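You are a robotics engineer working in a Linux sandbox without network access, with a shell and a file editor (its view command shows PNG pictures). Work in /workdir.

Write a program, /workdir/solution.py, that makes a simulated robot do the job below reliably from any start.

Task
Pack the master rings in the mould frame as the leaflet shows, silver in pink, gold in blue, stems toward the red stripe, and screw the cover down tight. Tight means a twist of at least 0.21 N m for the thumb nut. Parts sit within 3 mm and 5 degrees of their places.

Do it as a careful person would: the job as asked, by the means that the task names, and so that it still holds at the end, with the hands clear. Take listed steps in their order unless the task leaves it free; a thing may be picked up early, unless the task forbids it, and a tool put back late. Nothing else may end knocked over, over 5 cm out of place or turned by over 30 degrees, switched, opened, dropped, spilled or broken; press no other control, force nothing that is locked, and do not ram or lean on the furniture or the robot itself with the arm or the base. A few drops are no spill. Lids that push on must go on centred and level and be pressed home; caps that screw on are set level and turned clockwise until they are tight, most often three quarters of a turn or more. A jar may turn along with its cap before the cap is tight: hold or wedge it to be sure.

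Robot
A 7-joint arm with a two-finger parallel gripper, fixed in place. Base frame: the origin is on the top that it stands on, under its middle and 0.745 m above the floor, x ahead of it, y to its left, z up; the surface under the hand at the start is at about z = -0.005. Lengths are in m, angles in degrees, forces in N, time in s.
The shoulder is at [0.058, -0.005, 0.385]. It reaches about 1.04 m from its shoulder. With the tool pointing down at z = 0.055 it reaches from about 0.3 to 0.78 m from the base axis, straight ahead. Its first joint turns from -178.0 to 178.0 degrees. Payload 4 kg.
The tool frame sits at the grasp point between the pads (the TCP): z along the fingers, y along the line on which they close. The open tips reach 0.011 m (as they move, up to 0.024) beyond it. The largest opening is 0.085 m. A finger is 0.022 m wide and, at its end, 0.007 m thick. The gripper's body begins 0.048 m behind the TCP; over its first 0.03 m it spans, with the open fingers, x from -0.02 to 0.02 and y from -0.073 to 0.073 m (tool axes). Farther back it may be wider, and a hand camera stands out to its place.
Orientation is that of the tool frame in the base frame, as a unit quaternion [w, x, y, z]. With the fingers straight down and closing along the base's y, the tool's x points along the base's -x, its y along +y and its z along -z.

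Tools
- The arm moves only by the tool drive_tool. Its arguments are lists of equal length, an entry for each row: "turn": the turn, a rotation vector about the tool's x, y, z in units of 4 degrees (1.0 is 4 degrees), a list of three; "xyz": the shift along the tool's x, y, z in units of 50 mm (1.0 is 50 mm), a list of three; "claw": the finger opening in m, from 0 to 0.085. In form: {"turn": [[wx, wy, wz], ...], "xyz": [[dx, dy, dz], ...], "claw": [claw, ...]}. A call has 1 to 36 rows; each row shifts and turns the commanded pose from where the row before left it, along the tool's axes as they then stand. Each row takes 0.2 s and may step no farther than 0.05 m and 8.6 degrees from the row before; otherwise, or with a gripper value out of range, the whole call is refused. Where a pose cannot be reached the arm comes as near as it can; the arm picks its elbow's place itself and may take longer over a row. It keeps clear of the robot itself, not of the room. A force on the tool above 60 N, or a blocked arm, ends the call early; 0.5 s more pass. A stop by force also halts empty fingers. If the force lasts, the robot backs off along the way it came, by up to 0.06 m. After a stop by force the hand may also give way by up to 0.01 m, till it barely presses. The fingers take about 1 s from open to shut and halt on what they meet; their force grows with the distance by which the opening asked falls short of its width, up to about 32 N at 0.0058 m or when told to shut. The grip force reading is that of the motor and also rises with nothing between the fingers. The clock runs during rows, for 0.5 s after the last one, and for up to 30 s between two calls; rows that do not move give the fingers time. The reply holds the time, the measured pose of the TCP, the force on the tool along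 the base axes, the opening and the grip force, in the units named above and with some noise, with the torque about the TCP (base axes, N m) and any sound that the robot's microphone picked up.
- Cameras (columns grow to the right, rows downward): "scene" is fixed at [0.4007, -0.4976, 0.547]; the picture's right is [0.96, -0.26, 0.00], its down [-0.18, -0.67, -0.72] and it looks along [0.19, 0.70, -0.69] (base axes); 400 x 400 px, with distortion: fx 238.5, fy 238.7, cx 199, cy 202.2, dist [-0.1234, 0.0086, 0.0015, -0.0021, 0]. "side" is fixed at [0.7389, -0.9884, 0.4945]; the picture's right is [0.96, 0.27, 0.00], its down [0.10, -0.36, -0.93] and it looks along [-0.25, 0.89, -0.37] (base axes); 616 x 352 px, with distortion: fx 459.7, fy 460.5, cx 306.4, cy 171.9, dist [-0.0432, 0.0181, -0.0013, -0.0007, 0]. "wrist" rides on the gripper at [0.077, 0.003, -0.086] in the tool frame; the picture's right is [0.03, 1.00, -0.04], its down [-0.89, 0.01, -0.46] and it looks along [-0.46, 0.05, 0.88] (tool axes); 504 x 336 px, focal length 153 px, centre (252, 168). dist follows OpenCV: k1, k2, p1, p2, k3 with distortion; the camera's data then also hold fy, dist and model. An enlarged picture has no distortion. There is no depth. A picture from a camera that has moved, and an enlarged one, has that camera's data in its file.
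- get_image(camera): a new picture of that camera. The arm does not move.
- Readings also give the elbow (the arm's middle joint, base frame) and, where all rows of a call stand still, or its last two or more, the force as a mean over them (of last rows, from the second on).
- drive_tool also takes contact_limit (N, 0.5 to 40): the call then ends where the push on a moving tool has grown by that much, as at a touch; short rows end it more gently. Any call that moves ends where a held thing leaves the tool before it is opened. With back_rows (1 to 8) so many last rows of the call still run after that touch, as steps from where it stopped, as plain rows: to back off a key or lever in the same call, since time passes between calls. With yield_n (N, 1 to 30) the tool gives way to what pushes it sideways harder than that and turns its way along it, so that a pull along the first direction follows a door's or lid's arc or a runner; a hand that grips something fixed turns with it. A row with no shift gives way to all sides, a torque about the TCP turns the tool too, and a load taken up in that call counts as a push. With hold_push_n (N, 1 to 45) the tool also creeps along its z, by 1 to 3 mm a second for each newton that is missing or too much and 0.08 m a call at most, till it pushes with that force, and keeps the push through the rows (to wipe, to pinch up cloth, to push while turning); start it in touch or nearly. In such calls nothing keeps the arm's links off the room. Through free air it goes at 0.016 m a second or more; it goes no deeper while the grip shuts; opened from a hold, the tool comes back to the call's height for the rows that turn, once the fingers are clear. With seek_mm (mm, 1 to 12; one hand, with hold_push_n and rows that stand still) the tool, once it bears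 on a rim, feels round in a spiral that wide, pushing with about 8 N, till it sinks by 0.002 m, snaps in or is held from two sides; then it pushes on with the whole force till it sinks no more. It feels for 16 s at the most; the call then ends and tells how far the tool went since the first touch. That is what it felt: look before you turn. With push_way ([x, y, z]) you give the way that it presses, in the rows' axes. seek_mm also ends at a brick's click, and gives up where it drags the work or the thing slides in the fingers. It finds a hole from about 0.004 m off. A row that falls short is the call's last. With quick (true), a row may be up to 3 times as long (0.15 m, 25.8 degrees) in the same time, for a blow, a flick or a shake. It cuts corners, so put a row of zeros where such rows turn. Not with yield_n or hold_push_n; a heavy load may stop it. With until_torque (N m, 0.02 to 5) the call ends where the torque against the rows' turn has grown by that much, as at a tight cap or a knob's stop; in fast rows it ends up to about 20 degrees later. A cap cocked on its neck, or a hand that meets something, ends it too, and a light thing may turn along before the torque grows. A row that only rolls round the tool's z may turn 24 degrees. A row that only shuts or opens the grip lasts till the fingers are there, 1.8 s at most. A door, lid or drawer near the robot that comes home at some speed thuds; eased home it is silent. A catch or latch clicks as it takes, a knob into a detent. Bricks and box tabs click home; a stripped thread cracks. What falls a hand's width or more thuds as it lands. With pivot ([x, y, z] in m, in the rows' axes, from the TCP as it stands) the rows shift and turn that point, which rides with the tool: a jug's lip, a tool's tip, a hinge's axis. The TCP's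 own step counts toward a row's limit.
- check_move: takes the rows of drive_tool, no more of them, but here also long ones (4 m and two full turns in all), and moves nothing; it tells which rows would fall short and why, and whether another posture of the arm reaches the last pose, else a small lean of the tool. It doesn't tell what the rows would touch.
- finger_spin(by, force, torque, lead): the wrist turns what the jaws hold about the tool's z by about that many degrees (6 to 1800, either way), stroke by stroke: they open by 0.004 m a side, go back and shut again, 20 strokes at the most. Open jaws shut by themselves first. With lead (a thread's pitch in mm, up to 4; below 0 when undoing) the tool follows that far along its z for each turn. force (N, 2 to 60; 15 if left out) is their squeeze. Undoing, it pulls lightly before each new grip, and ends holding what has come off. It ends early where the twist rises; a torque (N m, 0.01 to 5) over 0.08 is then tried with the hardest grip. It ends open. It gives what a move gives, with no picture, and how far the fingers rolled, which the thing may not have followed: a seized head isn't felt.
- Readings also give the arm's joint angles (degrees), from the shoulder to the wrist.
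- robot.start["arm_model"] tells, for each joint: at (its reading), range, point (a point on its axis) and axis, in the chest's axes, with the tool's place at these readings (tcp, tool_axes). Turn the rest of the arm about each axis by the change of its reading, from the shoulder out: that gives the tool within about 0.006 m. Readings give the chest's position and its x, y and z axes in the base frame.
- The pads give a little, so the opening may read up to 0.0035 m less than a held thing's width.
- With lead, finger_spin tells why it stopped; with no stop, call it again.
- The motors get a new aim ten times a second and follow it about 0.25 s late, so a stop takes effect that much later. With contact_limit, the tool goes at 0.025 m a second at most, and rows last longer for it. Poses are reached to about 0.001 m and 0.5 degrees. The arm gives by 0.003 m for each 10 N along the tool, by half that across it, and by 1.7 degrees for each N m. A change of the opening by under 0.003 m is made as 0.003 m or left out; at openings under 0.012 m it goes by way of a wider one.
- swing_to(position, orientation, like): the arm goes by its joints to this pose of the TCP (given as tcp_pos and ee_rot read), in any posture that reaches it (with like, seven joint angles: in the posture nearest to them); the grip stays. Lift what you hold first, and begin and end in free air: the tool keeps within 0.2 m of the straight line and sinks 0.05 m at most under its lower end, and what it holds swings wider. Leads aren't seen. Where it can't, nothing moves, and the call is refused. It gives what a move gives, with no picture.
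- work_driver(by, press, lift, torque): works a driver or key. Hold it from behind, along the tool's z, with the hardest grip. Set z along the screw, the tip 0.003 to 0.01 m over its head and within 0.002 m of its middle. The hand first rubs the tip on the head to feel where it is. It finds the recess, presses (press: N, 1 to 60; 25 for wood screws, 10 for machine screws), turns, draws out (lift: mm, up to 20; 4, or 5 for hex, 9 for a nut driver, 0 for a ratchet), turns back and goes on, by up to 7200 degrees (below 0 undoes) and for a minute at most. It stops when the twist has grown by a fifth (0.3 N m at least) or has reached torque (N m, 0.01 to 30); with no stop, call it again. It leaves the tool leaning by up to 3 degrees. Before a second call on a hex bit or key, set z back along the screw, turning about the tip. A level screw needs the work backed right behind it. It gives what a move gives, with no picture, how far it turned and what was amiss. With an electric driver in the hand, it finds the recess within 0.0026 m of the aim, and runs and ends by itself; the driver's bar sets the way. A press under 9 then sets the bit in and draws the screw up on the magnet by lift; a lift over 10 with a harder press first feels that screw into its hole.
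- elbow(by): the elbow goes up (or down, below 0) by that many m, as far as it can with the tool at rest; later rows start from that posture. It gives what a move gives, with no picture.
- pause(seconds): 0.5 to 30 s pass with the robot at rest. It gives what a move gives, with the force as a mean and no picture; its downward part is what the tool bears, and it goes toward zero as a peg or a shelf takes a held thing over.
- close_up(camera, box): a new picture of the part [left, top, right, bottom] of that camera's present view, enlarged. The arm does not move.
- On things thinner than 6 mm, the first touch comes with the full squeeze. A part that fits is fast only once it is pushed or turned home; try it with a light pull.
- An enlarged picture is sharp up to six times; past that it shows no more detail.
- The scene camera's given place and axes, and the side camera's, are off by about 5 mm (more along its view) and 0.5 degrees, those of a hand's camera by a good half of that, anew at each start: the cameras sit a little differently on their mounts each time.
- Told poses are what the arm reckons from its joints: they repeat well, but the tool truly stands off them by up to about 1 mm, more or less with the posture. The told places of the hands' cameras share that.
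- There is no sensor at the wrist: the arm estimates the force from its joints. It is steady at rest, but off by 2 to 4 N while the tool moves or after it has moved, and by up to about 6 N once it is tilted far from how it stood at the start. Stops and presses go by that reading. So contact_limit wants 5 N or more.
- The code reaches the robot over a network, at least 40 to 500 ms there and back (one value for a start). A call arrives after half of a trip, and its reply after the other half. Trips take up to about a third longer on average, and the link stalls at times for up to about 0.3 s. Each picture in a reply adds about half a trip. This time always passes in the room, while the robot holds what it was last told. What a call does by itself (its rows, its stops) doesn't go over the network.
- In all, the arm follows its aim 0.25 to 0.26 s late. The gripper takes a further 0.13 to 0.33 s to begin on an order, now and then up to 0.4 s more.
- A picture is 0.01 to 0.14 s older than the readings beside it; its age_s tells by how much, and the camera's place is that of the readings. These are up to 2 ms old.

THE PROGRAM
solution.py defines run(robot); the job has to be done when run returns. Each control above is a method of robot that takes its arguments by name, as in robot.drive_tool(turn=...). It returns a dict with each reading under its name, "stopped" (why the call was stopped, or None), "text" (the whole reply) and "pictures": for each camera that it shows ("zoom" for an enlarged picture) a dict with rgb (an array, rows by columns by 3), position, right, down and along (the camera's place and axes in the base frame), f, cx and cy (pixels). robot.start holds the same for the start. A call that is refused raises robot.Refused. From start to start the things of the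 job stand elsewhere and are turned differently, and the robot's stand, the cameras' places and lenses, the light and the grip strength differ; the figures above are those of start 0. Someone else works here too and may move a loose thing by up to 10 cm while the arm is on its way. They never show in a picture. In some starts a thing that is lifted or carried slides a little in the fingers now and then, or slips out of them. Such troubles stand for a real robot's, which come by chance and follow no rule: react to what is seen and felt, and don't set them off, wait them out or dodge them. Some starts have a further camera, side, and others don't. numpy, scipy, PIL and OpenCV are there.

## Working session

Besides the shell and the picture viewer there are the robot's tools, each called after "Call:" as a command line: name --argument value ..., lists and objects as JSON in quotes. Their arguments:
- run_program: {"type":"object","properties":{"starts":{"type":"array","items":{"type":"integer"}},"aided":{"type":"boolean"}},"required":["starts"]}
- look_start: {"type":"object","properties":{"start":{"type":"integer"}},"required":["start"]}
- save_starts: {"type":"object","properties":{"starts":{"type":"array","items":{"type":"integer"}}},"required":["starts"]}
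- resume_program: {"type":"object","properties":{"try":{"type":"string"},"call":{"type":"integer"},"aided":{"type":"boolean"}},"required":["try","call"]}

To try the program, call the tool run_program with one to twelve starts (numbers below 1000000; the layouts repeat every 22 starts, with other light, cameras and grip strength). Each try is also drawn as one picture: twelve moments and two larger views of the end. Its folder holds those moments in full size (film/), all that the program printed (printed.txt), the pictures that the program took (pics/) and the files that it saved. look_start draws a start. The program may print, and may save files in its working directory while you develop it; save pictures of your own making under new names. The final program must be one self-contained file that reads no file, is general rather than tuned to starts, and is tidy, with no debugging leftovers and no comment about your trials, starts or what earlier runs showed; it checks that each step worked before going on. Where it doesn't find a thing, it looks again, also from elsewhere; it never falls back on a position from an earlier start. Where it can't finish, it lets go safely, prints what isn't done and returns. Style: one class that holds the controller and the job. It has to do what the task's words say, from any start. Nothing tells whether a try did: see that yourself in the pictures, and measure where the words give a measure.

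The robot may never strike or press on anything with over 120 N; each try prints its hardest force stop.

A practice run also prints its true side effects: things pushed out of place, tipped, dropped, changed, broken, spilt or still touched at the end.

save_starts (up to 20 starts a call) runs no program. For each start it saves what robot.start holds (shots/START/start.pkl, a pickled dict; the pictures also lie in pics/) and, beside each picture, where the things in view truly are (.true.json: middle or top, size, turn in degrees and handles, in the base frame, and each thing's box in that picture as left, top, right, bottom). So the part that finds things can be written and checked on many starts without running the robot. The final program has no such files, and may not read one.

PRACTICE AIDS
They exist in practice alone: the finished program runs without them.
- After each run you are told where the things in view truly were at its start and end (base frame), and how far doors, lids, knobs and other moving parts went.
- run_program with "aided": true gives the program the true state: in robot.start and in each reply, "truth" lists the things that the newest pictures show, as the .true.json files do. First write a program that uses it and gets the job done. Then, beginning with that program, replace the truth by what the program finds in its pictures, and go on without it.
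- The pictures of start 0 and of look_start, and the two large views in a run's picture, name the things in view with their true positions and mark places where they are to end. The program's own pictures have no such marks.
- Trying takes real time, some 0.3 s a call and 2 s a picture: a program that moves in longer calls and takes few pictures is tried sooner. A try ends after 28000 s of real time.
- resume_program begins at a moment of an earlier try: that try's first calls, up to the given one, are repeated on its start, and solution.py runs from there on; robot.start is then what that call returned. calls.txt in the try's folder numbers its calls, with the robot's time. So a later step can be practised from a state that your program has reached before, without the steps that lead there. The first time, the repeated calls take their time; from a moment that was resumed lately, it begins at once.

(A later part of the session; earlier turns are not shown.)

Call:
run_program --starts '[20,21,2200,2203,2206,2209]'

```text
start 20: the program ran to its end; ended at 2163 s after 1137 calls; force stops 0; side effects: none; picture: runs/083_start20/film.png
truly, at the start (base frame, m): mould clamp base middle [0.512, -0.158, 0.026], turned -45.0 degrees; double mould frame middle [0.287, 0.014, 0.008], turned -36.0 degrees; cover plate middle [0.515, -0.393, 0.012], turned 116.0 degrees; rubber bed middle [0.393, -0.244, 0.004], turned 99.0 degrees; master ring middle [0.597, -0.057, 0.021], turned -59.0 degrees; rubber pad middle [0.337, 0.115, 0.013], turned -43.0 degrees; guide pin middle [0.649, -0.294, 0.022], turned 10.0 degrees; rubber bed middle [0.449, 0.103, 0.004], turned -57.0 degrees; master ring middle [0.566, -0.006, 0.021], turned -59.0 degrees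; rubber pad middle [0.894, -0.23, 0.013], turned -46.0 degrees; thumb nut middle [0.756, -0.203, 0.006], turned -104.0 degrees; thumb nut middle [0.858, -0.397, 0.006], turned 5.0 degrees; pin block middle [0.655, -0.319, 0.006], turned -75.0 degrees; ring rest middle [0.594, -0.024, 0.01], turned -59.0 degrees; leaflet middle [0.709, 0.08, 0.121], turned -47.0 degrees
truly, at the end (base frame, m): mould clamp base middle [0.512, -0.158, 0.026], turned -45.0 degrees; double mould frame middle [0.512, -0.158, 0.022], turned -45.0 degrees; cover plate middle [0.513, -0.158, 0.045], turned -45.0 degrees; guide pin middle [0.485, -0.185, 0.024], turned 140.0 degrees; rubber bed middle [0.489, -0.134, 0.018], turned -45.0 degrees; master ring middle [0.488, -0.136, 0.021], turned -46.0 degrees; rubber pad middle [0.489, -0.135, 0.028], turned -45.0 degrees; guide pin middle [0.539, -0.13, 0.024], turned -7.0 degrees; rubber bed middle [0.536, -0.181, 0.018], turned -45.0 degrees; master ring middle [0.534, -0.183, 0.021], turned -45.0 degrees; rubber pad middle [0.536, -0.181, 0.028], turned 135.0 degrees; thumb nut middle [0.568, -0.213, 0.044], turned 113.0 degrees; thumb nut middle [0.456, -0.102, 0.044], turned -62.0 degrees; ring rest middle [0.595, -0.024, 0.01], turned -59.0 degrees; wooden block middle [0.337, 0.115, 0.004], turned -43.0 degrees; pin block middle [0.655, -0.318, 0.006], turned -75.0 degrees
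The mould is packed, and both nuts are tight.

start 21: the program ran to its end; ended at 2503 s after 1401 calls; force stops 0; side effects: none; picture: runs/083_start21/film.png
truly, at the start (base frame, m): mould clamp base middle [0.438, 0.088, 0.027], turned 17.0 degrees; double mould frame middle [0.202, 0.17, 0.008], turned 0.0 degrees; cover plate middle [0.688, 0.157, 0.013], turned -17.0 degrees; guide pin middle [0.606, 0.317, 0.023], turned -36.0 degrees; rubber bed middle [0.085, 0.413, 0.005], turned -94.0 degrees; master ring middle [0.54, 0.232, 0.021], turned -20.0 degrees; rubber pad middle [0.18, 0.295, 0.014], turned 3.0 degrees; guide pin middle [0.647, 0.313, 0.023], turned -155.0 degrees; rubber bed middle [0.393, 0.26, 0.005], turned 48.0 degrees; master ring middle [0.484, 0.238, 0.021], turned -25.0 degrees; rubber pad middle [0.841, 0.316, 0.014], turned -23.0 degrees; thumb nut middle [0.877, 0.236, 0.006], turned -151.0 degrees; thumb nut middle [0.695, 0.056, 0.006], turned -138.0 degrees; leaflet middle [0.392, 0.479, 0.138], turned -3.0 degrees; ring rest middle [0.517, 0.247, 0.01], turned -7.0 degrees; pin block middle [0.673, 0.31, 0.007], turned -6.0 degrees
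truly, at the end (base frame, m): mould clamp base middle [0.438, 0.088, 0.027], turned 17.0 degrees; double mould frame middle [0.439, 0.09, 0.023], turned -163.0 degrees; cover plate middle [0.438, 0.089, 0.047], turned 17.0 degrees; guide pin middle [0.427, 0.126, 0.025], turned 77.0 degrees; rubber bed middle [0.406, 0.08, 0.019], turned 17.0 degrees; master ring middle [0.407, 0.078, 0.022], turned 17.0 degrees; rubber pad middle [0.406, 0.08, 0.029], turned -163.0 degrees; guide pin middle [0.45, 0.051, 0.025], turned -73.0 degrees; rubber bed middle [0.471, 0.1, 0.019], turned 17.0 degrees; master ring middle [0.472, 0.098, 0.022], turned 18.0 degrees; rubber pad middle [0.471, 0.1, 0.029], turned -163.0 degrees; thumb nut middle [0.361, 0.065, 0.045], turned 69.0 degrees; thumb nut middle [0.515, 0.112, 0.045], turned 141.0 degrees; ring rest middle [0.519, 0.248, 0.01], turned -7.0 degrees; pin block middle [0.672, 0.31, 0.007], turned -6.0 degrees; wooden block middle [0.18, 0.295, 0.004], turned 3.0 degrees
The mould is packed, and both nuts are tight.

start 2200: the program ran to its end; ended at 2625 s after 1391 calls; force stops 0; side effects: none; picture: runs/083_start2200/film.png
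truly, at the start (base frame, m): mould clamp base middle [0.333, -0.129, 0.021], turned 57.0 degrees; double mould frame middle [0.199, 0.033, 0.004], turned -42.0 degrees; cover plate middle [0.525, -0.29, 0.007], turned 144.0 degrees; rubber bed middle [0.401, 0.32, 0.0], turned 49.0 degrees; master ring middle [0.486, 0.031, 0.019], turned -97.0 degrees; rubber pad middle [0.367, 0.132, 0.01], turned -42.0 degrees; guide pin middle [0.591, -0.163, 0.017], turned 65.0 degrees; rubber bed middle [0.262, 0.193, 0.0], turned -40.0 degrees; master ring middle [0.486, 0.091, 0.019], turned -91.0 degrees; rubber pad middle [0.862, -0.219, 0.01], turned -15.0 degrees; thumb nut middle [0.531, -0.06, 0.002], turned 24.0 degrees; thumb nut middle [0.715, -0.237, 0.002], turned 33.0 degrees; pin block middle [0.6, -0.185, 0.002], turned -69.0 degrees
truly, at the end (base frame, m): mould clamp base middle [0.332, -0.129, 0.021], turned 57.0 degrees; double mould frame middle [0.331, -0.13, 0.017], turned -123.0 degrees; cover plate middle [0.332, -0.13, 0.038], turned -123.0 degrees; rubber bed middle [0.315, -0.155, 0.013], turned 57.0 degrees; master ring middle [0.316, -0.157, 0.016], turned 57.0 degrees; rubber pad middle [0.315, -0.155, 0.022], turned -123.0 degrees; guide pin middle [0.362, -0.149, 0.019], turned 27.0 degrees; rubber bed middle [0.347, -0.104, 0.013], turned 57.0 degrees; master ring middle [0.349, -0.104, 0.016], turned 56.0 degrees; rubber pad middle [0.348, -0.104, 0.022], turned -123.0 degrees; thumb nut middle [0.372, -0.068, 0.037], turned 78.0 degrees; thumb nut middle [0.293, -0.191, 0.037], turned -20.0 degrees; pin block middle [0.6, -0.185, 0.002], turned -69.0 degrees; ring rest middle [0.5, 0.06, 0.008], turned -91.0 degrees
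The mould is packed, and both nuts are tight.

start 2203: the program ran to its end; ended at 1803 s after 1071 calls; force stops 0; side effects: none; picture: runs/083_start2203/film.png
truly, at the start (base frame, m): mould clamp base middle [0.351, 0.073, 0.025], turned -127.0 degrees; double mould frame middle [0.483, 0.301, 0.007], turned -130.0 degrees; cover plate middle [0.122, -0.146, 0.011], turned 28.0 degrees; guide pin middle [0.385, -0.161, 0.021], turned 63.0 degrees; rubber bed middle [0.718, 0.256, 0.003], turned 107.0 degrees; master ring middle [0.482, -0.023, 0.019], turned -151.0 degrees; rubber pad middle [0.745, 0.14, 0.013], turned -105.0 degrees; guide pin middle [0.357, -0.187, 0.021], turned -40.0 degrees; rubber bed middle [0.285, 0.244, 0.003], turned 159.0 degrees; master ring middle [0.534, 0.003, 0.019], turned -154.0 degrees; rubber pad middle [0.217, -0.255, 0.013], turned -135.0 degrees; thumb nut middle [0.431, -0.117, 0.005], turned 47.0 degrees; thumb nut middle [0.242, -0.324, 0.005], turned -16.0 degrees; ring rest middle [0.514, -0.022, 0.009], turned -154.0 degrees; leaflet middle [0.614, -0.148, 0.125], turned -139.0 degrees
truly, at the end (base frame, m): mould clamp base middle [0.351, 0.073, 0.025], turned -128.0 degrees; double mould frame middle [0.352, 0.072, 0.02], turned 53.0 degrees; cover plate middle [0.352, 0.072, 0.042], turned 52.0 degrees; guide pin middle [0.381, 0.05, 0.023], turned -38.0 degrees; rubber bed middle [0.371, 0.097, 0.017], turned -127.0 degrees; master ring middle [0.369, 0.099, 0.019], turned -127.0 degrees; rubber pad middle [0.371, 0.097, 0.026], turned -128.0 degrees; rubber bed middle [0.333, 0.047, 0.017], turned -128.0 degrees; master ring middle [0.331, 0.049, 0.019], turned -127.0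 degrees; rubber pad middle [0.333, 0.047, 0.026], turned -127.0 degrees; thumb nut middle [0.306, 0.013, 0.041], turned -93.0 degrees; thumb nut middle [0.397, 0.132, 0.041], turned 144.0 degrees; ring rest middle [0.515, -0.022, 0.009], turned -153.0 degrees; leaflet middle [0.614, -0.148, 0.125], turned -139.0 degrees; wooden block middle [0.745, 0.14, 0.004], turned -105.0 degrees; pin block middle [0.339, -0.203, 0.005], turned -138.0 degrees
The mould is packed, and both nuts are tight.

start 2206: the program ran to its end; ended at 2966 s after 1545 calls; force stops 0; side effects: none; picture: runs/083_start2206/film.png
truly, at the start (base frame, m): mould clamp base middle [0.39, -0.104, 0.024], turned -152.0 degrees; double mould frame middle [0.293, 0.023, 0.006], turned -140.0 degrees; cover plate middle [0.537, -0.342, 0.01], turned -118.0 degrees; guide pin middle [0.504, 0.047, 0.02], turned 137.0 degrees; rubber bed middle [0.47, 0.434, 0.003], turned -102.0 degrees; master ring middle [0.59, -0.183, 0.019], turned 153.0 degrees; rubber pad middle [0.297, 0.218, 0.013], turned -50.0 degrees; guide pin middle [0.477, 0.073, 0.02], turned 47.0 degrees; rubber bed middle [0.3, 0.402, 0.003], turned -163.0 degrees; master ring middle [0.647, -0.213, 0.019], turned 153.0 degrees; rubber pad middle [0.777, -0.126, 0.013], turned -21.0 degrees; thumb nut middle [0.837, -0.216, 0.004], turned -86.0 degrees; thumb nut middle [0.774, -0.071, 0.004], turned 70.0 degrees; ring rest middle [0.612, -0.211, 0.009], turned 153.0 degrees; wooden block middle [0.777, -0.126, 0.004], turned -21.0 degrees
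truly, at the end (base frame, m): mould clamp base middle [0.39, -0.104, 0.024], turned -152.0 degrees; double mould frame middle [0.391, -0.105, 0.019], turned 28.0 degrees; cover plate middle [0.391, -0.105, 0.041], turned -152.0 degrees; guide pin middle [0.407, -0.136, 0.022], turned 118.0 degrees; rubber bed middle [0.418, -0.091, 0.016], turned -152.0 degrees; master ring middle [0.417, -0.089, 0.018], turned -151.0 degrees; rubber pad middle [0.418, -0.091, 0.025], turned -152.0 degrees; guide pin middle [0.374, -0.073, 0.022], turned 28.0 degrees; rubber bed middle [0.364, -0.119, 0.016], turned -152.0 degrees; master ring middle [0.363, -0.117, 0.018], turned -152.0 degrees; rubber pad middle [0.364, -0.119, 0.025], turned 28.0 degrees; thumb nut middle [0.455, -0.07, 0.04], turned 174.0 degrees; thumb nut middle [0.326, -0.138, 0.04], turned 46.0 degrees; ring rest middle [0.614, -0.211, 0.009], turned 153.0 degrees; wooden block middle [0.777, -0.126, 0.004], turned -20.0 degrees; pin block middle [0.461, 0.089, 0.005], turned 136.0 degrees
The mould is packed, and both nuts are tight.

start 2209: the program ran to its end; ended at 2072 s after 1362 calls; force stops 0; side effects: none; picture: runs/083_start2209/film.png
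truly, at the start (base frame, m): mould clamp base middle [0.325, 0.03, 0.022], turned -38.0 degrees; double mould frame middle [0.226, 0.25, 0.005], turned -12.0 degrees; cover plate middle [0.295, -0.161, 0.009], turned -46.0 degrees; guide pin middle [0.432, -0.072, 0.019], turned 51.0 degrees; rubber bed middle [0.324, 0.498, 0.002], turned -166.0 degrees; master ring middle [0.406, 0.096, 0.02], turned -52.0 degrees; rubber pad middle [0.014, 0.313, 0.01], turned -27.0 degrees; guide pin middle [0.448, -0.106, 0.019], turned 26.0 degrees; rubber bed middle [0.174, -0.069, 0.002], turned 48.0 degrees; master ring middle [0.37, 0.151, 0.02], turned -57.0 degrees; rubber pad middle [0.646, -0.112, 0.01], turned -39.0 degrees; thumb nut middle [0.579, -0.035, 0.003], turned -21.0 degrees; thumb nut middle [0.589, -0.209, 0.003], turned -45.0 degrees; leaflet middle [0.548, 0.24, 0.123], turned -46.0 degrees; ring rest middle [0.399, 0.132, 0.009], turned -57.0 degrees
truly, at the end (base frame, m): mould clamp base middle [0.325, 0.03, 0.022], turned -38.0 degrees; double mould frame middle [0.326, 0.03, 0.018], turned -38.0 degrees; cover plate middle [0.325, 0.03, 0.04], turned -38.0 degrees; guide pin middle [0.347, 0.058, 0.021], turned 58.0 degrees; rubber bed middle [0.302, 0.049, 0.015], turned -38.0 degrees; master ring middle [0.3, 0.048, 0.017], turned -39.0 degrees; guide pin middle [0.303, 0.001, 0.021], turned 20.0 degrees; rubber bed middle [0.35, 0.01, 0.015], turned -38.0 degrees; master ring middle [0.349, 0.008, 0.017], turned -37.0 degrees; rubber pad middle [0.35, 0.01, 0.024], turned 142.0 degrees; thumb nut middle [0.383, -0.016, 0.039], turned -36.0 degrees; thumb nut middle [0.267, 0.075, 0.039], turned -30.0 degrees; ring rest middle [0.4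, 0.132, 0.009], turned -57.0 degrees; pin block middle [0.458, -0.128, 0.004], turned -66.0 degrees; leaflet middle [0.548, 0.24, 0.123], turned -46.0 degrees; wooden block middle [0.014, 0.313, 0.002], turned -27.0 degrees
The mould is packed, and both nuts are tight.
```

```bash
cd /workdir; md5sum solution.py; ls runs/083_start20 runs/083_start20/film; ls runs/083_start20/pics | wc -l; tail -4 runs/083_start20/calls.txt | cut -c1-300
```

```text
eb01c23587f9678f15b5824336fb72f3  solution.py
runs/083_start20:
calls.txt
film
film.png
pics
printed.txt
solution.py

runs/083_start20/film:
00_0s.png
01_51s.png
02_97s.png
03_179s.png
04_298s.png
05_502s.png
06_766s.png
07_947s.png
08_1173s.png
09_1444s.png
10_1777s.png
11_2163s.png
408
1134 2159.7 s drive_tool
1135 2160.0 s close_up
1136 2161.5 s drive_tool
1137 2162.5 s drive_tool
```

View /workdir/runs/083_start21/film.png

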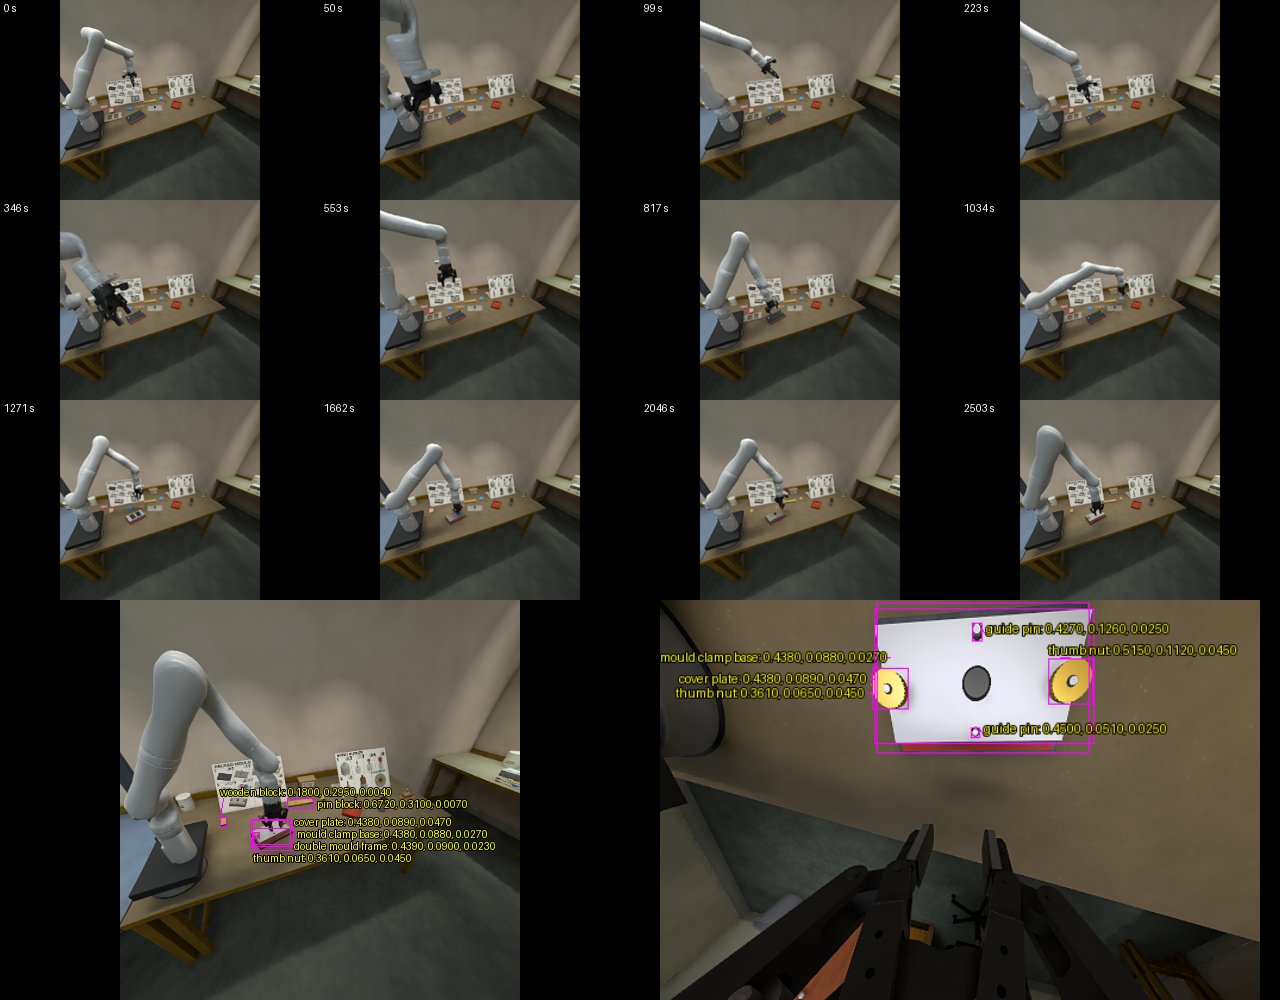

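Call:
run_program --starts '[2215,2211,2213,2217,2219,2202]'

```text
start 2215: the program ran to its end; ended at 2107 s after 1231 calls; force stops 0; side effects: none; picture: runs/084_start2215/film.png
truly, at the start (base frame, m): mould clamp base middle [0.221, 0.414, 0.02], turned -113.0 degrees; double mould frame middle [0.186, 0.204, 0.002], turned -16.0 degrees; cover plate middle [0.134, 0.663, 0.006], turned -77.0 degrees; guide pin middle [0.323, 0.25, 0.016], turned 162.0 degrees; rubber bed middle [0.257, 0.604, -0.001], turned -74.0 degrees; master ring middle [0.357, 0.461, 0.017], turned -91.0 degrees; rubber pad middle [0.242, 0.778, 0.008], turned -70.0 degrees; guide pin middle [0.328, 0.211, 0.016], turned 55.0 degrees; rubber bed middle [0.541, 0.694, -0.001], turned -112.0 degrees; master ring middle [0.357, 0.402, 0.017], turned -90.0 degrees; rubber pad middle [0.323, 0.049, 0.008], turned -91.0 degrees; thumb nut middle [0.302, 0.093, 0.0], turned 152.0 degrees; thumb nut middle [0.378, 0.25, 0.0], turned -71.0 degrees; ring rest middle [0.371, 0.432, 0.005], turned -90.0 degrees; wooden block middle [0.242, 0.778, -0.001], turned -70.0 degrees; leaflet middle [0.524, 0.416, 0.123], turned -90.0 degrees
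truly, at the end (base frame, m): mould clamp base middle [0.221, 0.414, 0.02], turned -113.0 degrees; double mould frame middle [0.222, 0.414, 0.016], turned 66.0 degrees; cover plate middle [0.221, 0.415, 0.039], turned -113.0 degrees; guide pin middle [0.256, 0.399, 0.018], turned -135.0 degrees; rubber bed middle [0.234, 0.444, 0.012], turned -114.0 degrees; master ring middle [0.232, 0.445, 0.015], turned -113.0 degrees; rubber pad middle [0.235, 0.444, 0.022], turned -114.0 degrees; guide pin middle [0.187, 0.429, 0.018], turned 126.0 degrees; rubber bed middle [0.209, 0.385, 0.012], turned -114.0 degrees; master ring middle [0.207, 0.386, 0.015], turned -113.0 degrees; rubber pad middle [0.209, 0.385, 0.022], turned 67.0 degrees; thumb nut middle [0.252, 0.485, 0.038], turned -110.0 degrees; thumb nut middle [0.19, 0.343, 0.038], turned 103.0 degrees; ring rest middle [0.372, 0.433, 0.005], turned -90.0 degrees; leaflet middle [0.524, 0.416, 0.123], turned -90.0 degrees; wooden block middle [0.242, 0.778, -0.001], turned -70.0 degrees
The mould is packed, and both nuts are tight.

start 2211: the program ran to its end; ended at 2288 s after 1559 calls; force stops 0; side effects: none; picture: runs/084_start2211/film.png
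truly, at the start (base frame, m): mould clamp base middle [0.491, 0.157, 0.022], turned -17.0 degrees; double mould frame middle [0.263, 0.15, 0.004], turned -6.0 degrees; cover plate middle [0.523, -0.019, 0.008], turned -25.0 degrees; guide pin middle [0.649, 0.251, 0.018], turned -174.0 degrees; rubber bed middle [0.14, 0.451, 0.001], turned -124.0 degrees; master ring middle [0.429, 0.286, 0.017], turned -5.0 degrees; rubber pad middle [0.202, 0.267, 0.011], turned 19.0 degrees; guide pin middle [0.684, 0.263, 0.018], turned -42.0 degrees; rubber bed middle [0.024, 0.366, 0.001], turned -174.0 degrees; master ring middle [0.488, 0.272, 0.017], turned -12.0 degrees; rubber pad middle [0.735, 0.135, 0.011], turned 12.0 degrees; thumb nut middle [0.481, 0.355, 0.003], turned -177.0 degrees; thumb nut middle [0.712, 0.263, 0.018], turned -162.0 degrees; ring rest middle [0.461, 0.292, 0.007], turned -12.0 degrees; wooden block middle [0.735, 0.135, 0.002], turned 12.0 degrees; pin block middle [0.706, 0.27, 0.003], turned 18.0 degrees
truly, at the end (base frame, m): mould clamp base middle [0.491, 0.157, 0.022], turned -17.0 degrees; double mould frame middle [0.491, 0.158, 0.017], turned 163.0 degrees; cover plate middle [0.492, 0.158, 0.039], turned 164.0 degrees; guide pin middle [0.501, 0.192, 0.02], turned -144.0 degrees; rubber bed middle [0.462, 0.167, 0.014], turned -17.0 degrees; master ring middle [0.462, 0.165, 0.017], turned -16.0 degrees; rubber pad middle [0.462, 0.166, 0.023], turned -17.0 degrees; guide pin middle [0.481, 0.124, 0.02], turned -23.0 degrees; rubber bed middle [0.52, 0.15, 0.014], turned -17.0 degrees; master ring middle [0.52, 0.148, 0.017], turned -18.0 degrees; rubber pad middle [0.52, 0.149, 0.023], turned -17.0 degrees; thumb nut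 middle [0.561, 0.136, 0.038], turned 144.0 degrees; thumb nut middle [0.422, 0.178, 0.038], turned 82.0 degrees; ring rest middle [0.461, 0.293, 0.007], turned -12.0 degrees; wooden block middle [0.735, 0.135, 0.002], turned 12.0 degrees; pin block middle [0.707, 0.271, 0.003], turned 18.0 degrees
The mould is packed, and both nuts are tight.

start 2213: the program ran to its end; ended at 2187 s after 1151 calls; force stops 0; side effects: none; picture: runs/084_start2213/film.png
truly, at the start (base frame, m): mould clamp base middle [0.509, -0.001, 0.025], turned 109.0 degrees; double mould frame middle [0.281, 0.149, 0.007], turned 8.0 degrees; cover plate middle [0.745, 0.08, 0.011], turned -177.0 degrees; guide pin middle [0.566, 0.193, 0.021], turned -59.0 degrees; rubber bed middle [0.048, 0.334, 0.003], turned -98.0 degrees; master ring middle [0.441, 0.189, 0.021], turned -25.0 degrees; rubber pad middle [0.161, 0.343, 0.012], turned 24.0 degrees; guide pin middle [0.604, 0.205, 0.021], turned -79.0 degrees; rubber bed middle [0.243, 0.012, 0.003], turned 49.0 degrees; master ring middle [0.495, 0.168, 0.021], turned -21.0 degrees; rubber pad middle [0.749, 0.389, 0.012], turned -26.0 degrees; thumb nut middle [0.615, 0.353, 0.005], turned -4.0 degrees; thumb nut middle [0.669, 0.32, 0.005], turned -150.0 degrees; ring rest middle [0.473, 0.191, 0.01], turned -21.0 degrees; pin block middle [0.628, 0.213, 0.005], turned 18.0 degrees
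truly, at the end (base frame, m): mould clamp base middle [0.509, -0.001, 0.025], turned 109.0 degrees; double mould frame middle [0.509, -0.002, 0.021], turned 109.0 degrees; cover plate middle [0.51, -0.002, 0.044], turned 109.0 degrees; guide pin middle [0.545, 0.011, 0.023], turned -42.0 degrees; rubber bed middle [0.52, -0.032, 0.017], turned 109.0 degrees; master ring middle [0.523, -0.031, 0.02], turned 108.0 degrees; rubber pad middle [0.52, -0.033, 0.026], turned -71.0 degrees; guide pin middle [0.473, -0.014, 0.023], turned -71.0 degrees; rubber bed middle [0.498, 0.028, 0.017], turned 109.0 degrees; master ring middle [0.5, 0.029, 0.02], turned 108.0 degrees; rubber pad middle [0.499, 0.029, 0.026], turned 109.0 degrees; thumb nut middle [0.534, -0.075, 0.043], turned -155.0 degrees; thumb nut middle [0.484, 0.072, 0.043], turned 76.0 degrees; ring rest middle [0.474, 0.191, 0.01], turned -21.0 degrees; pin block middle [0.628, 0.213, 0.005], turned 18.0 degrees
The mould is packed, and both nuts are tight.

start 2217: the program ran to its end; ended at 1966 s after 1151 calls; force stops 0; side effects: none; picture: runs/084_start2217/film.png
truly, at the start (base frame, m): mould clamp base middle [0.497, 0.109, 0.021], turned -176.0 degrees; double mould frame middle [0.322, 0.311, 0.003], turned 24.0 degrees; cover plate middle [0.779, 0.083, 0.007], turned -125.0 degrees; rubber bed middle [0.142, 0.496, 0.0], turned -43.0 degrees; master ring middle [0.48, 0.386, 0.018], turned -36.0 degrees; rubber pad middle [0.145, 0.34, 0.008], turned -37.0 degrees; guide pin middle [0.665, 0.314, 0.017], turned 101.0 degrees; rubber bed middle [-0.014, 0.49, 0.0], turned -24.0 degrees; master ring middle [0.531, 0.352, 0.018], turned -32.0 degrees; rubber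 pad middle [0.886, 0.301, 0.008], turned 12.0 degrees; thumb nut middle [0.755, 0.419, 0.001], turned 53.0 degrees; thumb nut middle [0.65, 0.108, 0.001], turned -101.0 degrees; pin block middle [0.688, 0.304, 0.002], turned -23.0 degrees
truly, at the end (base frame, m): mould clamp base middle [0.497, 0.109, 0.021], turned -176.0 degrees; double mould frame middle [0.497, 0.11, 0.017], turned 4.0 degrees; cover plate middle [0.497, 0.109, 0.04], turned -176.0 degrees; guide pin middle [0.5, 0.072, 0.019], turned 34.0 degrees; rubber bed middle [0.529, 0.112, 0.013], turned -176.0 degrees; master ring middle [0.529, 0.114, 0.016], turned -176.0 degrees; rubber pad middle [0.53, 0.113, 0.023], turned 4.0 degrees; guide pin middle [0.494, 0.147, 0.019], turned 124.0 degrees; rubber bed middle [0.465, 0.107, 0.013], turned -176.0 degrees; master ring middle [0.466, 0.109, 0.016], turned -175.0 degrees; rubber pad middle [0.466, 0.107, 0.023], turned 4.0 degrees; thumb nut middle [0.574, 0.115, 0.039], turned -57.0 degrees; thumb nut middle [0.419, 0.103, 0.039], turned -133.0 degrees; pin block middle [0.688, 0.304, 0.002], turned -23.0 degrees; wooden block middle [0.886, 0.301, -0.001], turned 12.0 degrees; ring rest middle [0.514, 0.381, 0.006], turned -32.0 degrees
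The mould is packed, and both nuts are tight.

start 2219: the program ran to its end; ended at 2139 s after 1316 calls; force stops 0; side effects: none; picture: runs/084_start2219/film.png
truly, at the start (base frame, m): mould clamp base middle [0.46, 0.192, 0.022], turned -137.0 degrees; double mould frame middle [0.231, 0.175, 0.004], turned 27.0 degrees; cover plate middle [0.696, 0.257, 0.008], turned 19.0 degrees; guide pin middle [0.551, 0.466, 0.019], turned -169.0 degrees; rubber bed middle [0.108, 0.62, 0.001], turned -118.0 degrees; master ring middle [0.374, 0.42, 0.018], turned -8.0 degrees; rubber pad middle [0.11, 0.444, 0.011], turned -27.0 degrees; guide pin middle [0.59, 0.461, 0.019], turned 144.0 degrees; rubber bed middle [0.269, 0.319, 0.001], turned -19.0 degrees; master ring middle [0.435, 0.411, 0.018], turned -5.0 degrees; rubber pad middle [0.832, 0.449, 0.011], turned -17.0 degrees; thumb nut middle [0.503, 0.394, 0.002], turned 39.0 degrees; thumb nut middle [0.746, 0.486, 0.002], turned -77.0 degrees; talc jar middle [-0.012, 0.569, 0.042], turned -18.0 degrees; wooden block middle [0.11, 0.444, 0.001], turned -27.0 degrees; leaflet middle [0.416, 0.614, 0.134], turned 4.0 degrees
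truly, at the end (base frame, m): mould clamp base middle [0.46, 0.191, 0.022], turned -137.0 degrees; double mould frame middle [0.461, 0.191, 0.018], turned 43.0 degrees; cover plate middle [0.46, 0.191, 0.041], turned 43.0 degrees; guide pin middle [0.486, 0.164, 0.02], turned -167.0 degrees; master ring middle [0.484, 0.215, 0.017], turned -137.0 degrees; rubber pad middle [0.485, 0.213, 0.024], turned 43.0 degrees; guide pin middle [0.435, 0.219, 0.02], turned -107.0 degrees; rubber bed middle [0.438, 0.17, 0.015], turned -137.0 degrees; master ring middle [0.437, 0.171, 0.017], turned -137.0 degrees; rubber pad middle [0.438, 0.17, 0.024], turned 43.0 degrees; thumb nut middle [0.404, 0.14, 0.04], turned -170.0 degrees; thumb nut middle [0.516, 0.243, 0.04], turned 11.0 degrees; ring rest middle [0.407, 0.431, 0.007], turned -9.0 degrees; pin block middle [0.614, 0.458, 0.003], turned -7.0 degrees
The mould is packed, and both nuts are tight.

start 2202: the program ran to its end; ended at 1842 s after 1067 calls; force stops 0; side effects: none; picture: runs/084_start2202/film.png
truly, at the start (base frame, m): mould clamp base middle [0.433, -0.257, 0.023], turned 93.0 degrees; double mould frame middle [0.26, -0.105, 0.005], turned -36.0 degrees; cover plate middle [0.642, -0.426, 0.009], turned -60.0 degrees; guide pin middle [0.646, -0.184, 0.019], turned 63.0 degrees; rubber bed middle [0.447, 0.25, 0.001], turned -14.0 degrees; master ring middle [0.572, -0.06, 0.018], turned -61.0 degrees; rubber pad middle [0.381, 0.134, 0.012], turned -40.0 degrees; guide pin middle [0.672, -0.212, 0.019], turned 136.0 degrees; rubber bed middle [0.531, -0.144, 0.001], turned 19.0 degrees; master ring middle [0.543, -0.006, 0.018], turned -79.0 degrees; rubber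 pad middle [0.87, -0.272, 0.012], turned -55.0 degrees; thumb nut middle [0.543, -0.333, 0.003], turned -109.0 degrees; thumb nut middle [0.884, -0.215, 0.003], turned -78.0 degrees; leaflet middle [0.697, 0.068, 0.134], turned -39.0 degrees; ring rest middle [0.57, -0.027, 0.007], turned -61.0 degrees; wooden block middle [0.381, 0.134, 0.002], turned -40.0 degrees
truly, at the end (base frame, m): mould clamp base middle [0.433, -0.257, 0.023], turned 93.0 degrees; double mould frame middle [0.433, -0.256, 0.018], turned -86.0 degrees; cover plate middle [0.432, -0.257, 0.041], turned -87.0 degrees; guide pin middle [0.396, -0.259, 0.021], turned 22.0 degrees; rubber bed middle [0.434, -0.288, 0.015], turned 94.0 degrees; master ring middle [0.436, -0.287, 0.017], turned 94.0 degrees; rubber pad middle [0.434, -0.288, 0.024], turned -86.0 degrees; guide pin middle [0.469, -0.254, 0.021], turned 110.0 degrees; rubber bed middle [0.431, -0.225, 0.015], turned 93.0 degrees; master ring middle [0.433, -0.225, 0.017], turned 93.0 degrees; rubber pad middle [0.43, -0.225, 0.024], turned 94.0 degrees; thumb nut middle [0.428, -0.181, 0.04], turned -47.0 degrees; thumb nut middle [0.437, -0.332, 0.04], turned -45.0 degrees; pin block middle [0.689, -0.23, 0.003], turned -47.0 degrees
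The mould is packed, and both nuts are tight.
```

```bash
cd /workdir; md5sum solution.py runs/08[34]*/solution.py | awk '{print $1}' | sort | uniq -c; cat runs/08[34]*/calls.txt | cut -d' ' -f4- | sed 's/[0-9.]\+/N/g' | sort | uniq -c | sort -rn | head -20; cat runs/083_start2206/printed.txt; ls runs/083_start2206/pics | sed -n '200,206p'; cat runs/083_start2206/pics/$(ls runs/083_start2206/pics | grep json | sed -n 100p) | head -c 600
```

```text
     13 eb01c23587f9678f15b5824336fb72f3
   9603 drive_tool
   2293 close_up
   1746 swing_to
   1401 pause
    336 get_image
The mould is packed, and both nuts are tight.
130_zoom.png
1311_zoom.json
1311_zoom.png
1316_zoom.json
1316_zoom.png
131_zoom.json
131_zoom.png
{"position": [0.3169, 0.4064, 0.5598], "right": [0.7975, -0.6009, 0.0547], "down": [-0.5921, -0.7969, -0.1199], "along": [0.1156, 0.0632, -0.9913], "f": 462.9, "cx": 297.6, "cy": 306.1, "age_s": 0.082}
```

```bash
cd /workdir; export OMP_NUM_THREADS=1; cat > tmp/sheets.py <<'EOF'
import glob,re,cv2,numpy as np,os
def share(im):
    b,g,r=np.moveaxis(im.astype(float)+8,2,0)
    return ((r>1.25*g)&(b>.85*g)&(r<2.1*g)&(r>70)).mean(),((b>1.35*r)&(b>60)).mean()
for d in sorted(glob.glob('runs/08[34]_*')):
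    fs=sorted(glob.glob(d+'/pics/*_zoom.png'),key=lambda f:int(os.path.basename(f).split('_')[0]))
    fs=fs[64:]; T=[]
    for f in fs:
        im=cv2.resize(cv2.imread(f),(120,80),interpolation=cv2.INTER_AREA)
        cv2.putText(im,os.path.basename(f).split('_')[0],(1,10),0,.36,(0,255,255),1,cv2.LINE_AA); T.append(im)
    T+=[T[0]*0]*(-len(T)%13)
    cv2.imwrite(f"tmp/sheet_{d.split('start')[1]}.png",np.vstack([np.hstack(T[i:i+13]) for i in range(0,len(T),13)])); print(d,len(fs))
EOF
python tmp/sheets.py
```

```text
runs/083_start20 113
runs/083_start21 211
runs/083_start2200 110
runs/083_start2203 100
runs/083_start2206 162
runs/083_start2209 105
runs/084_start2202 100
runs/084_start2211 159
runs/084_start2213 100
runs/084_start2215 108
runs/084_start2217 112
runs/084_start2219 145
```

View /workdir/tmp/sheet_2211.png

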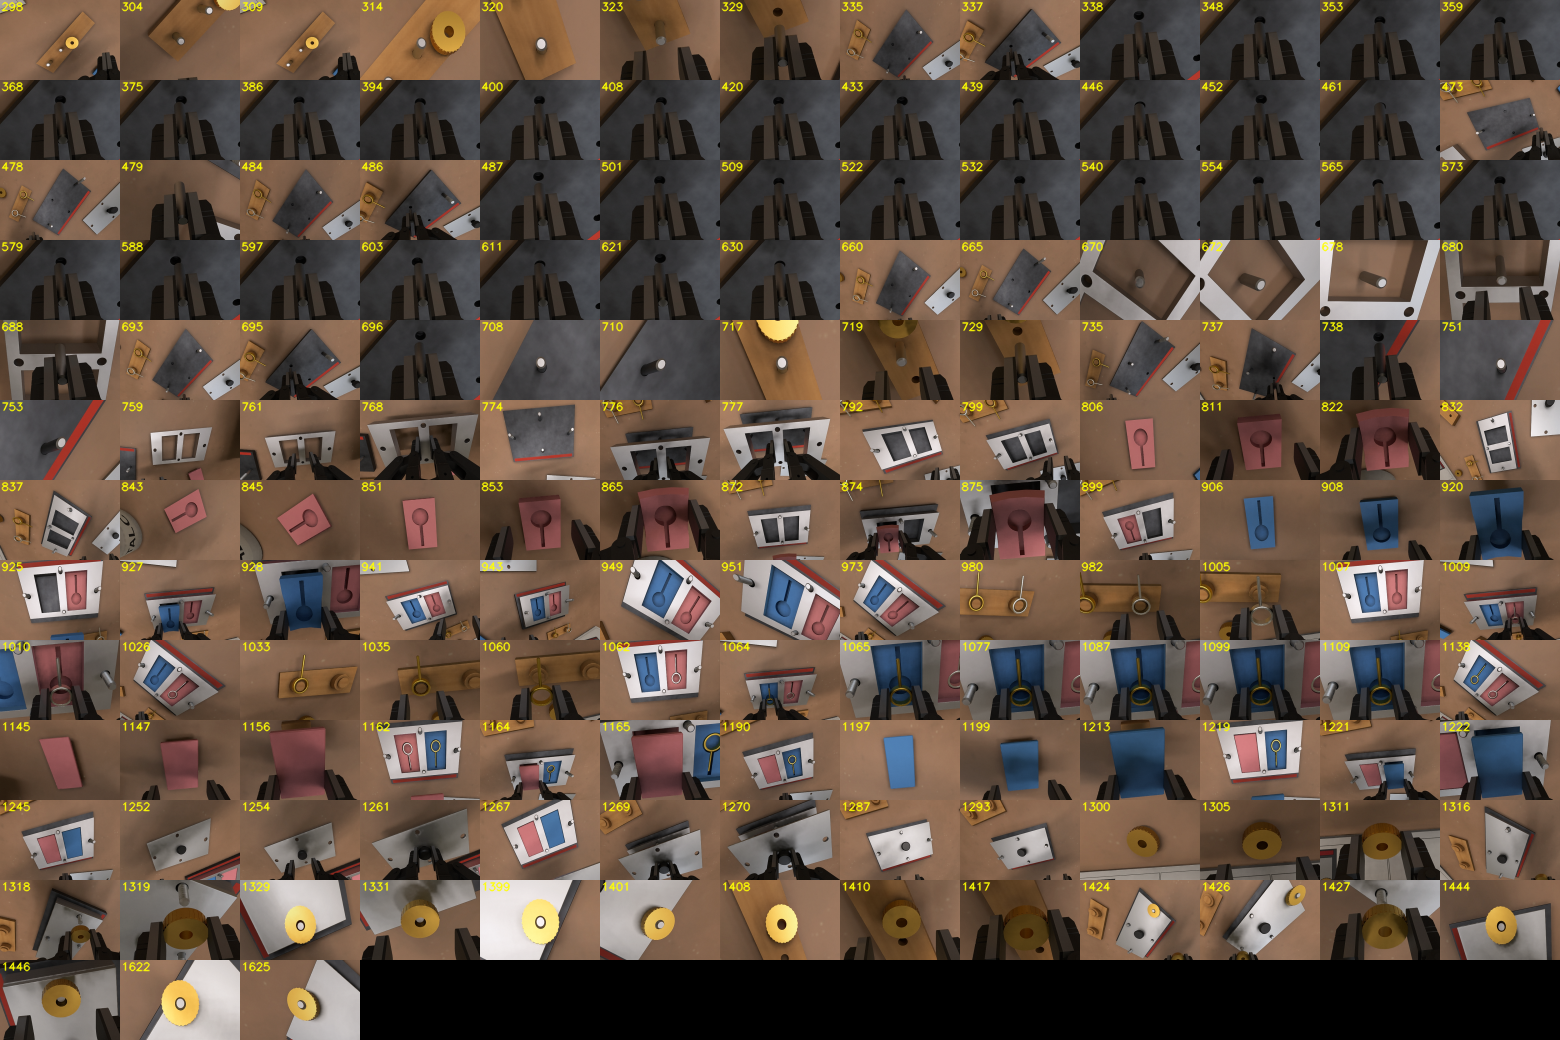

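View /workdir/tmp/sheet_2206.png

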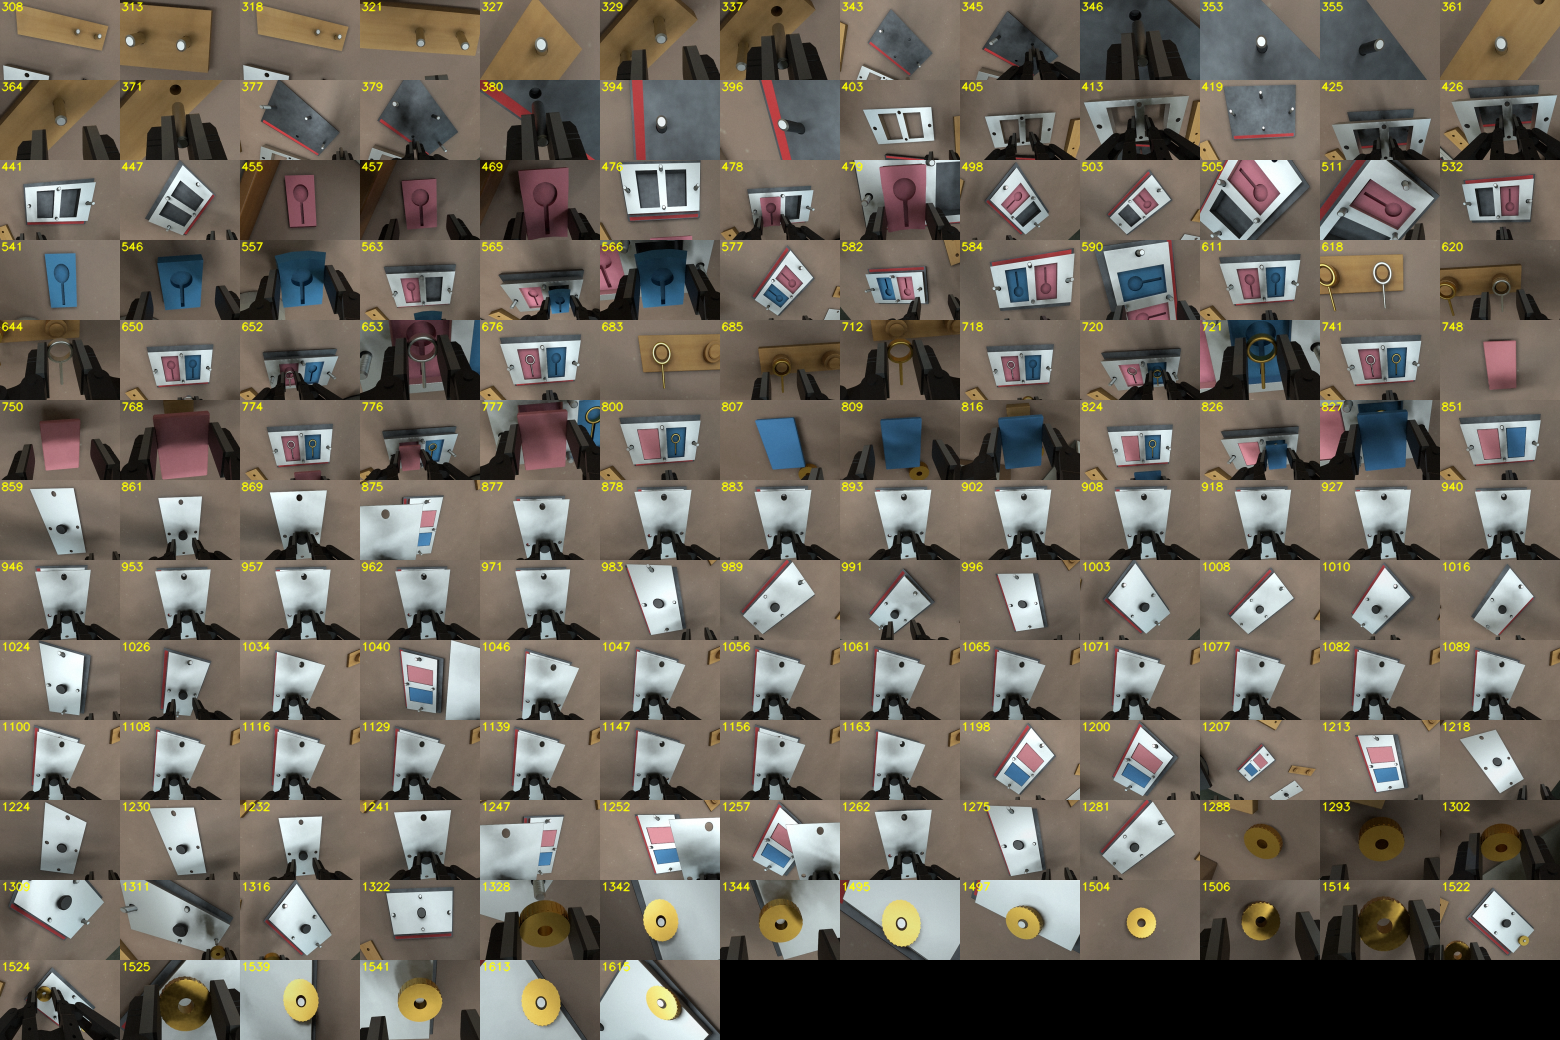

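```bash
cd /workdir && md5sum solution.py && wc -l solution.py && ls tmp/sheet_* && ls -d */ && ls -d runs/08[34]* tries/08[34]* 2>/dev/null
```

```text
eb01c23587f9678f15b5824336fb72f3  solution.py
2071 solution.py
tmp/sheet_20.png
tmp/sheet_21.png
tmp/sheet_2200.png
tmp/sheet_2202.png
tmp/sheet_2203.png
tmp/sheet_2206.png
tmp/sheet_2209.png
tmp/sheet_2211.png
tmp/sheet_2213.png
tmp/sheet_2215.png
tmp/sheet_2217.png
tmp/sheet_2219.png
__pycache__/
data/
dev/
pics/
runs/
shots/
src/
start0/
tmp/
tools/
runs/083_start20
runs/083_start21
runs/083_start2200
runs/083_start2203
runs/083_start2206
runs/083_start2209
runs/084_start2202
runs/084_start2211
runs/084_start2213
runs/084_start2215
runs/084_start2217
runs/084_start2219
```

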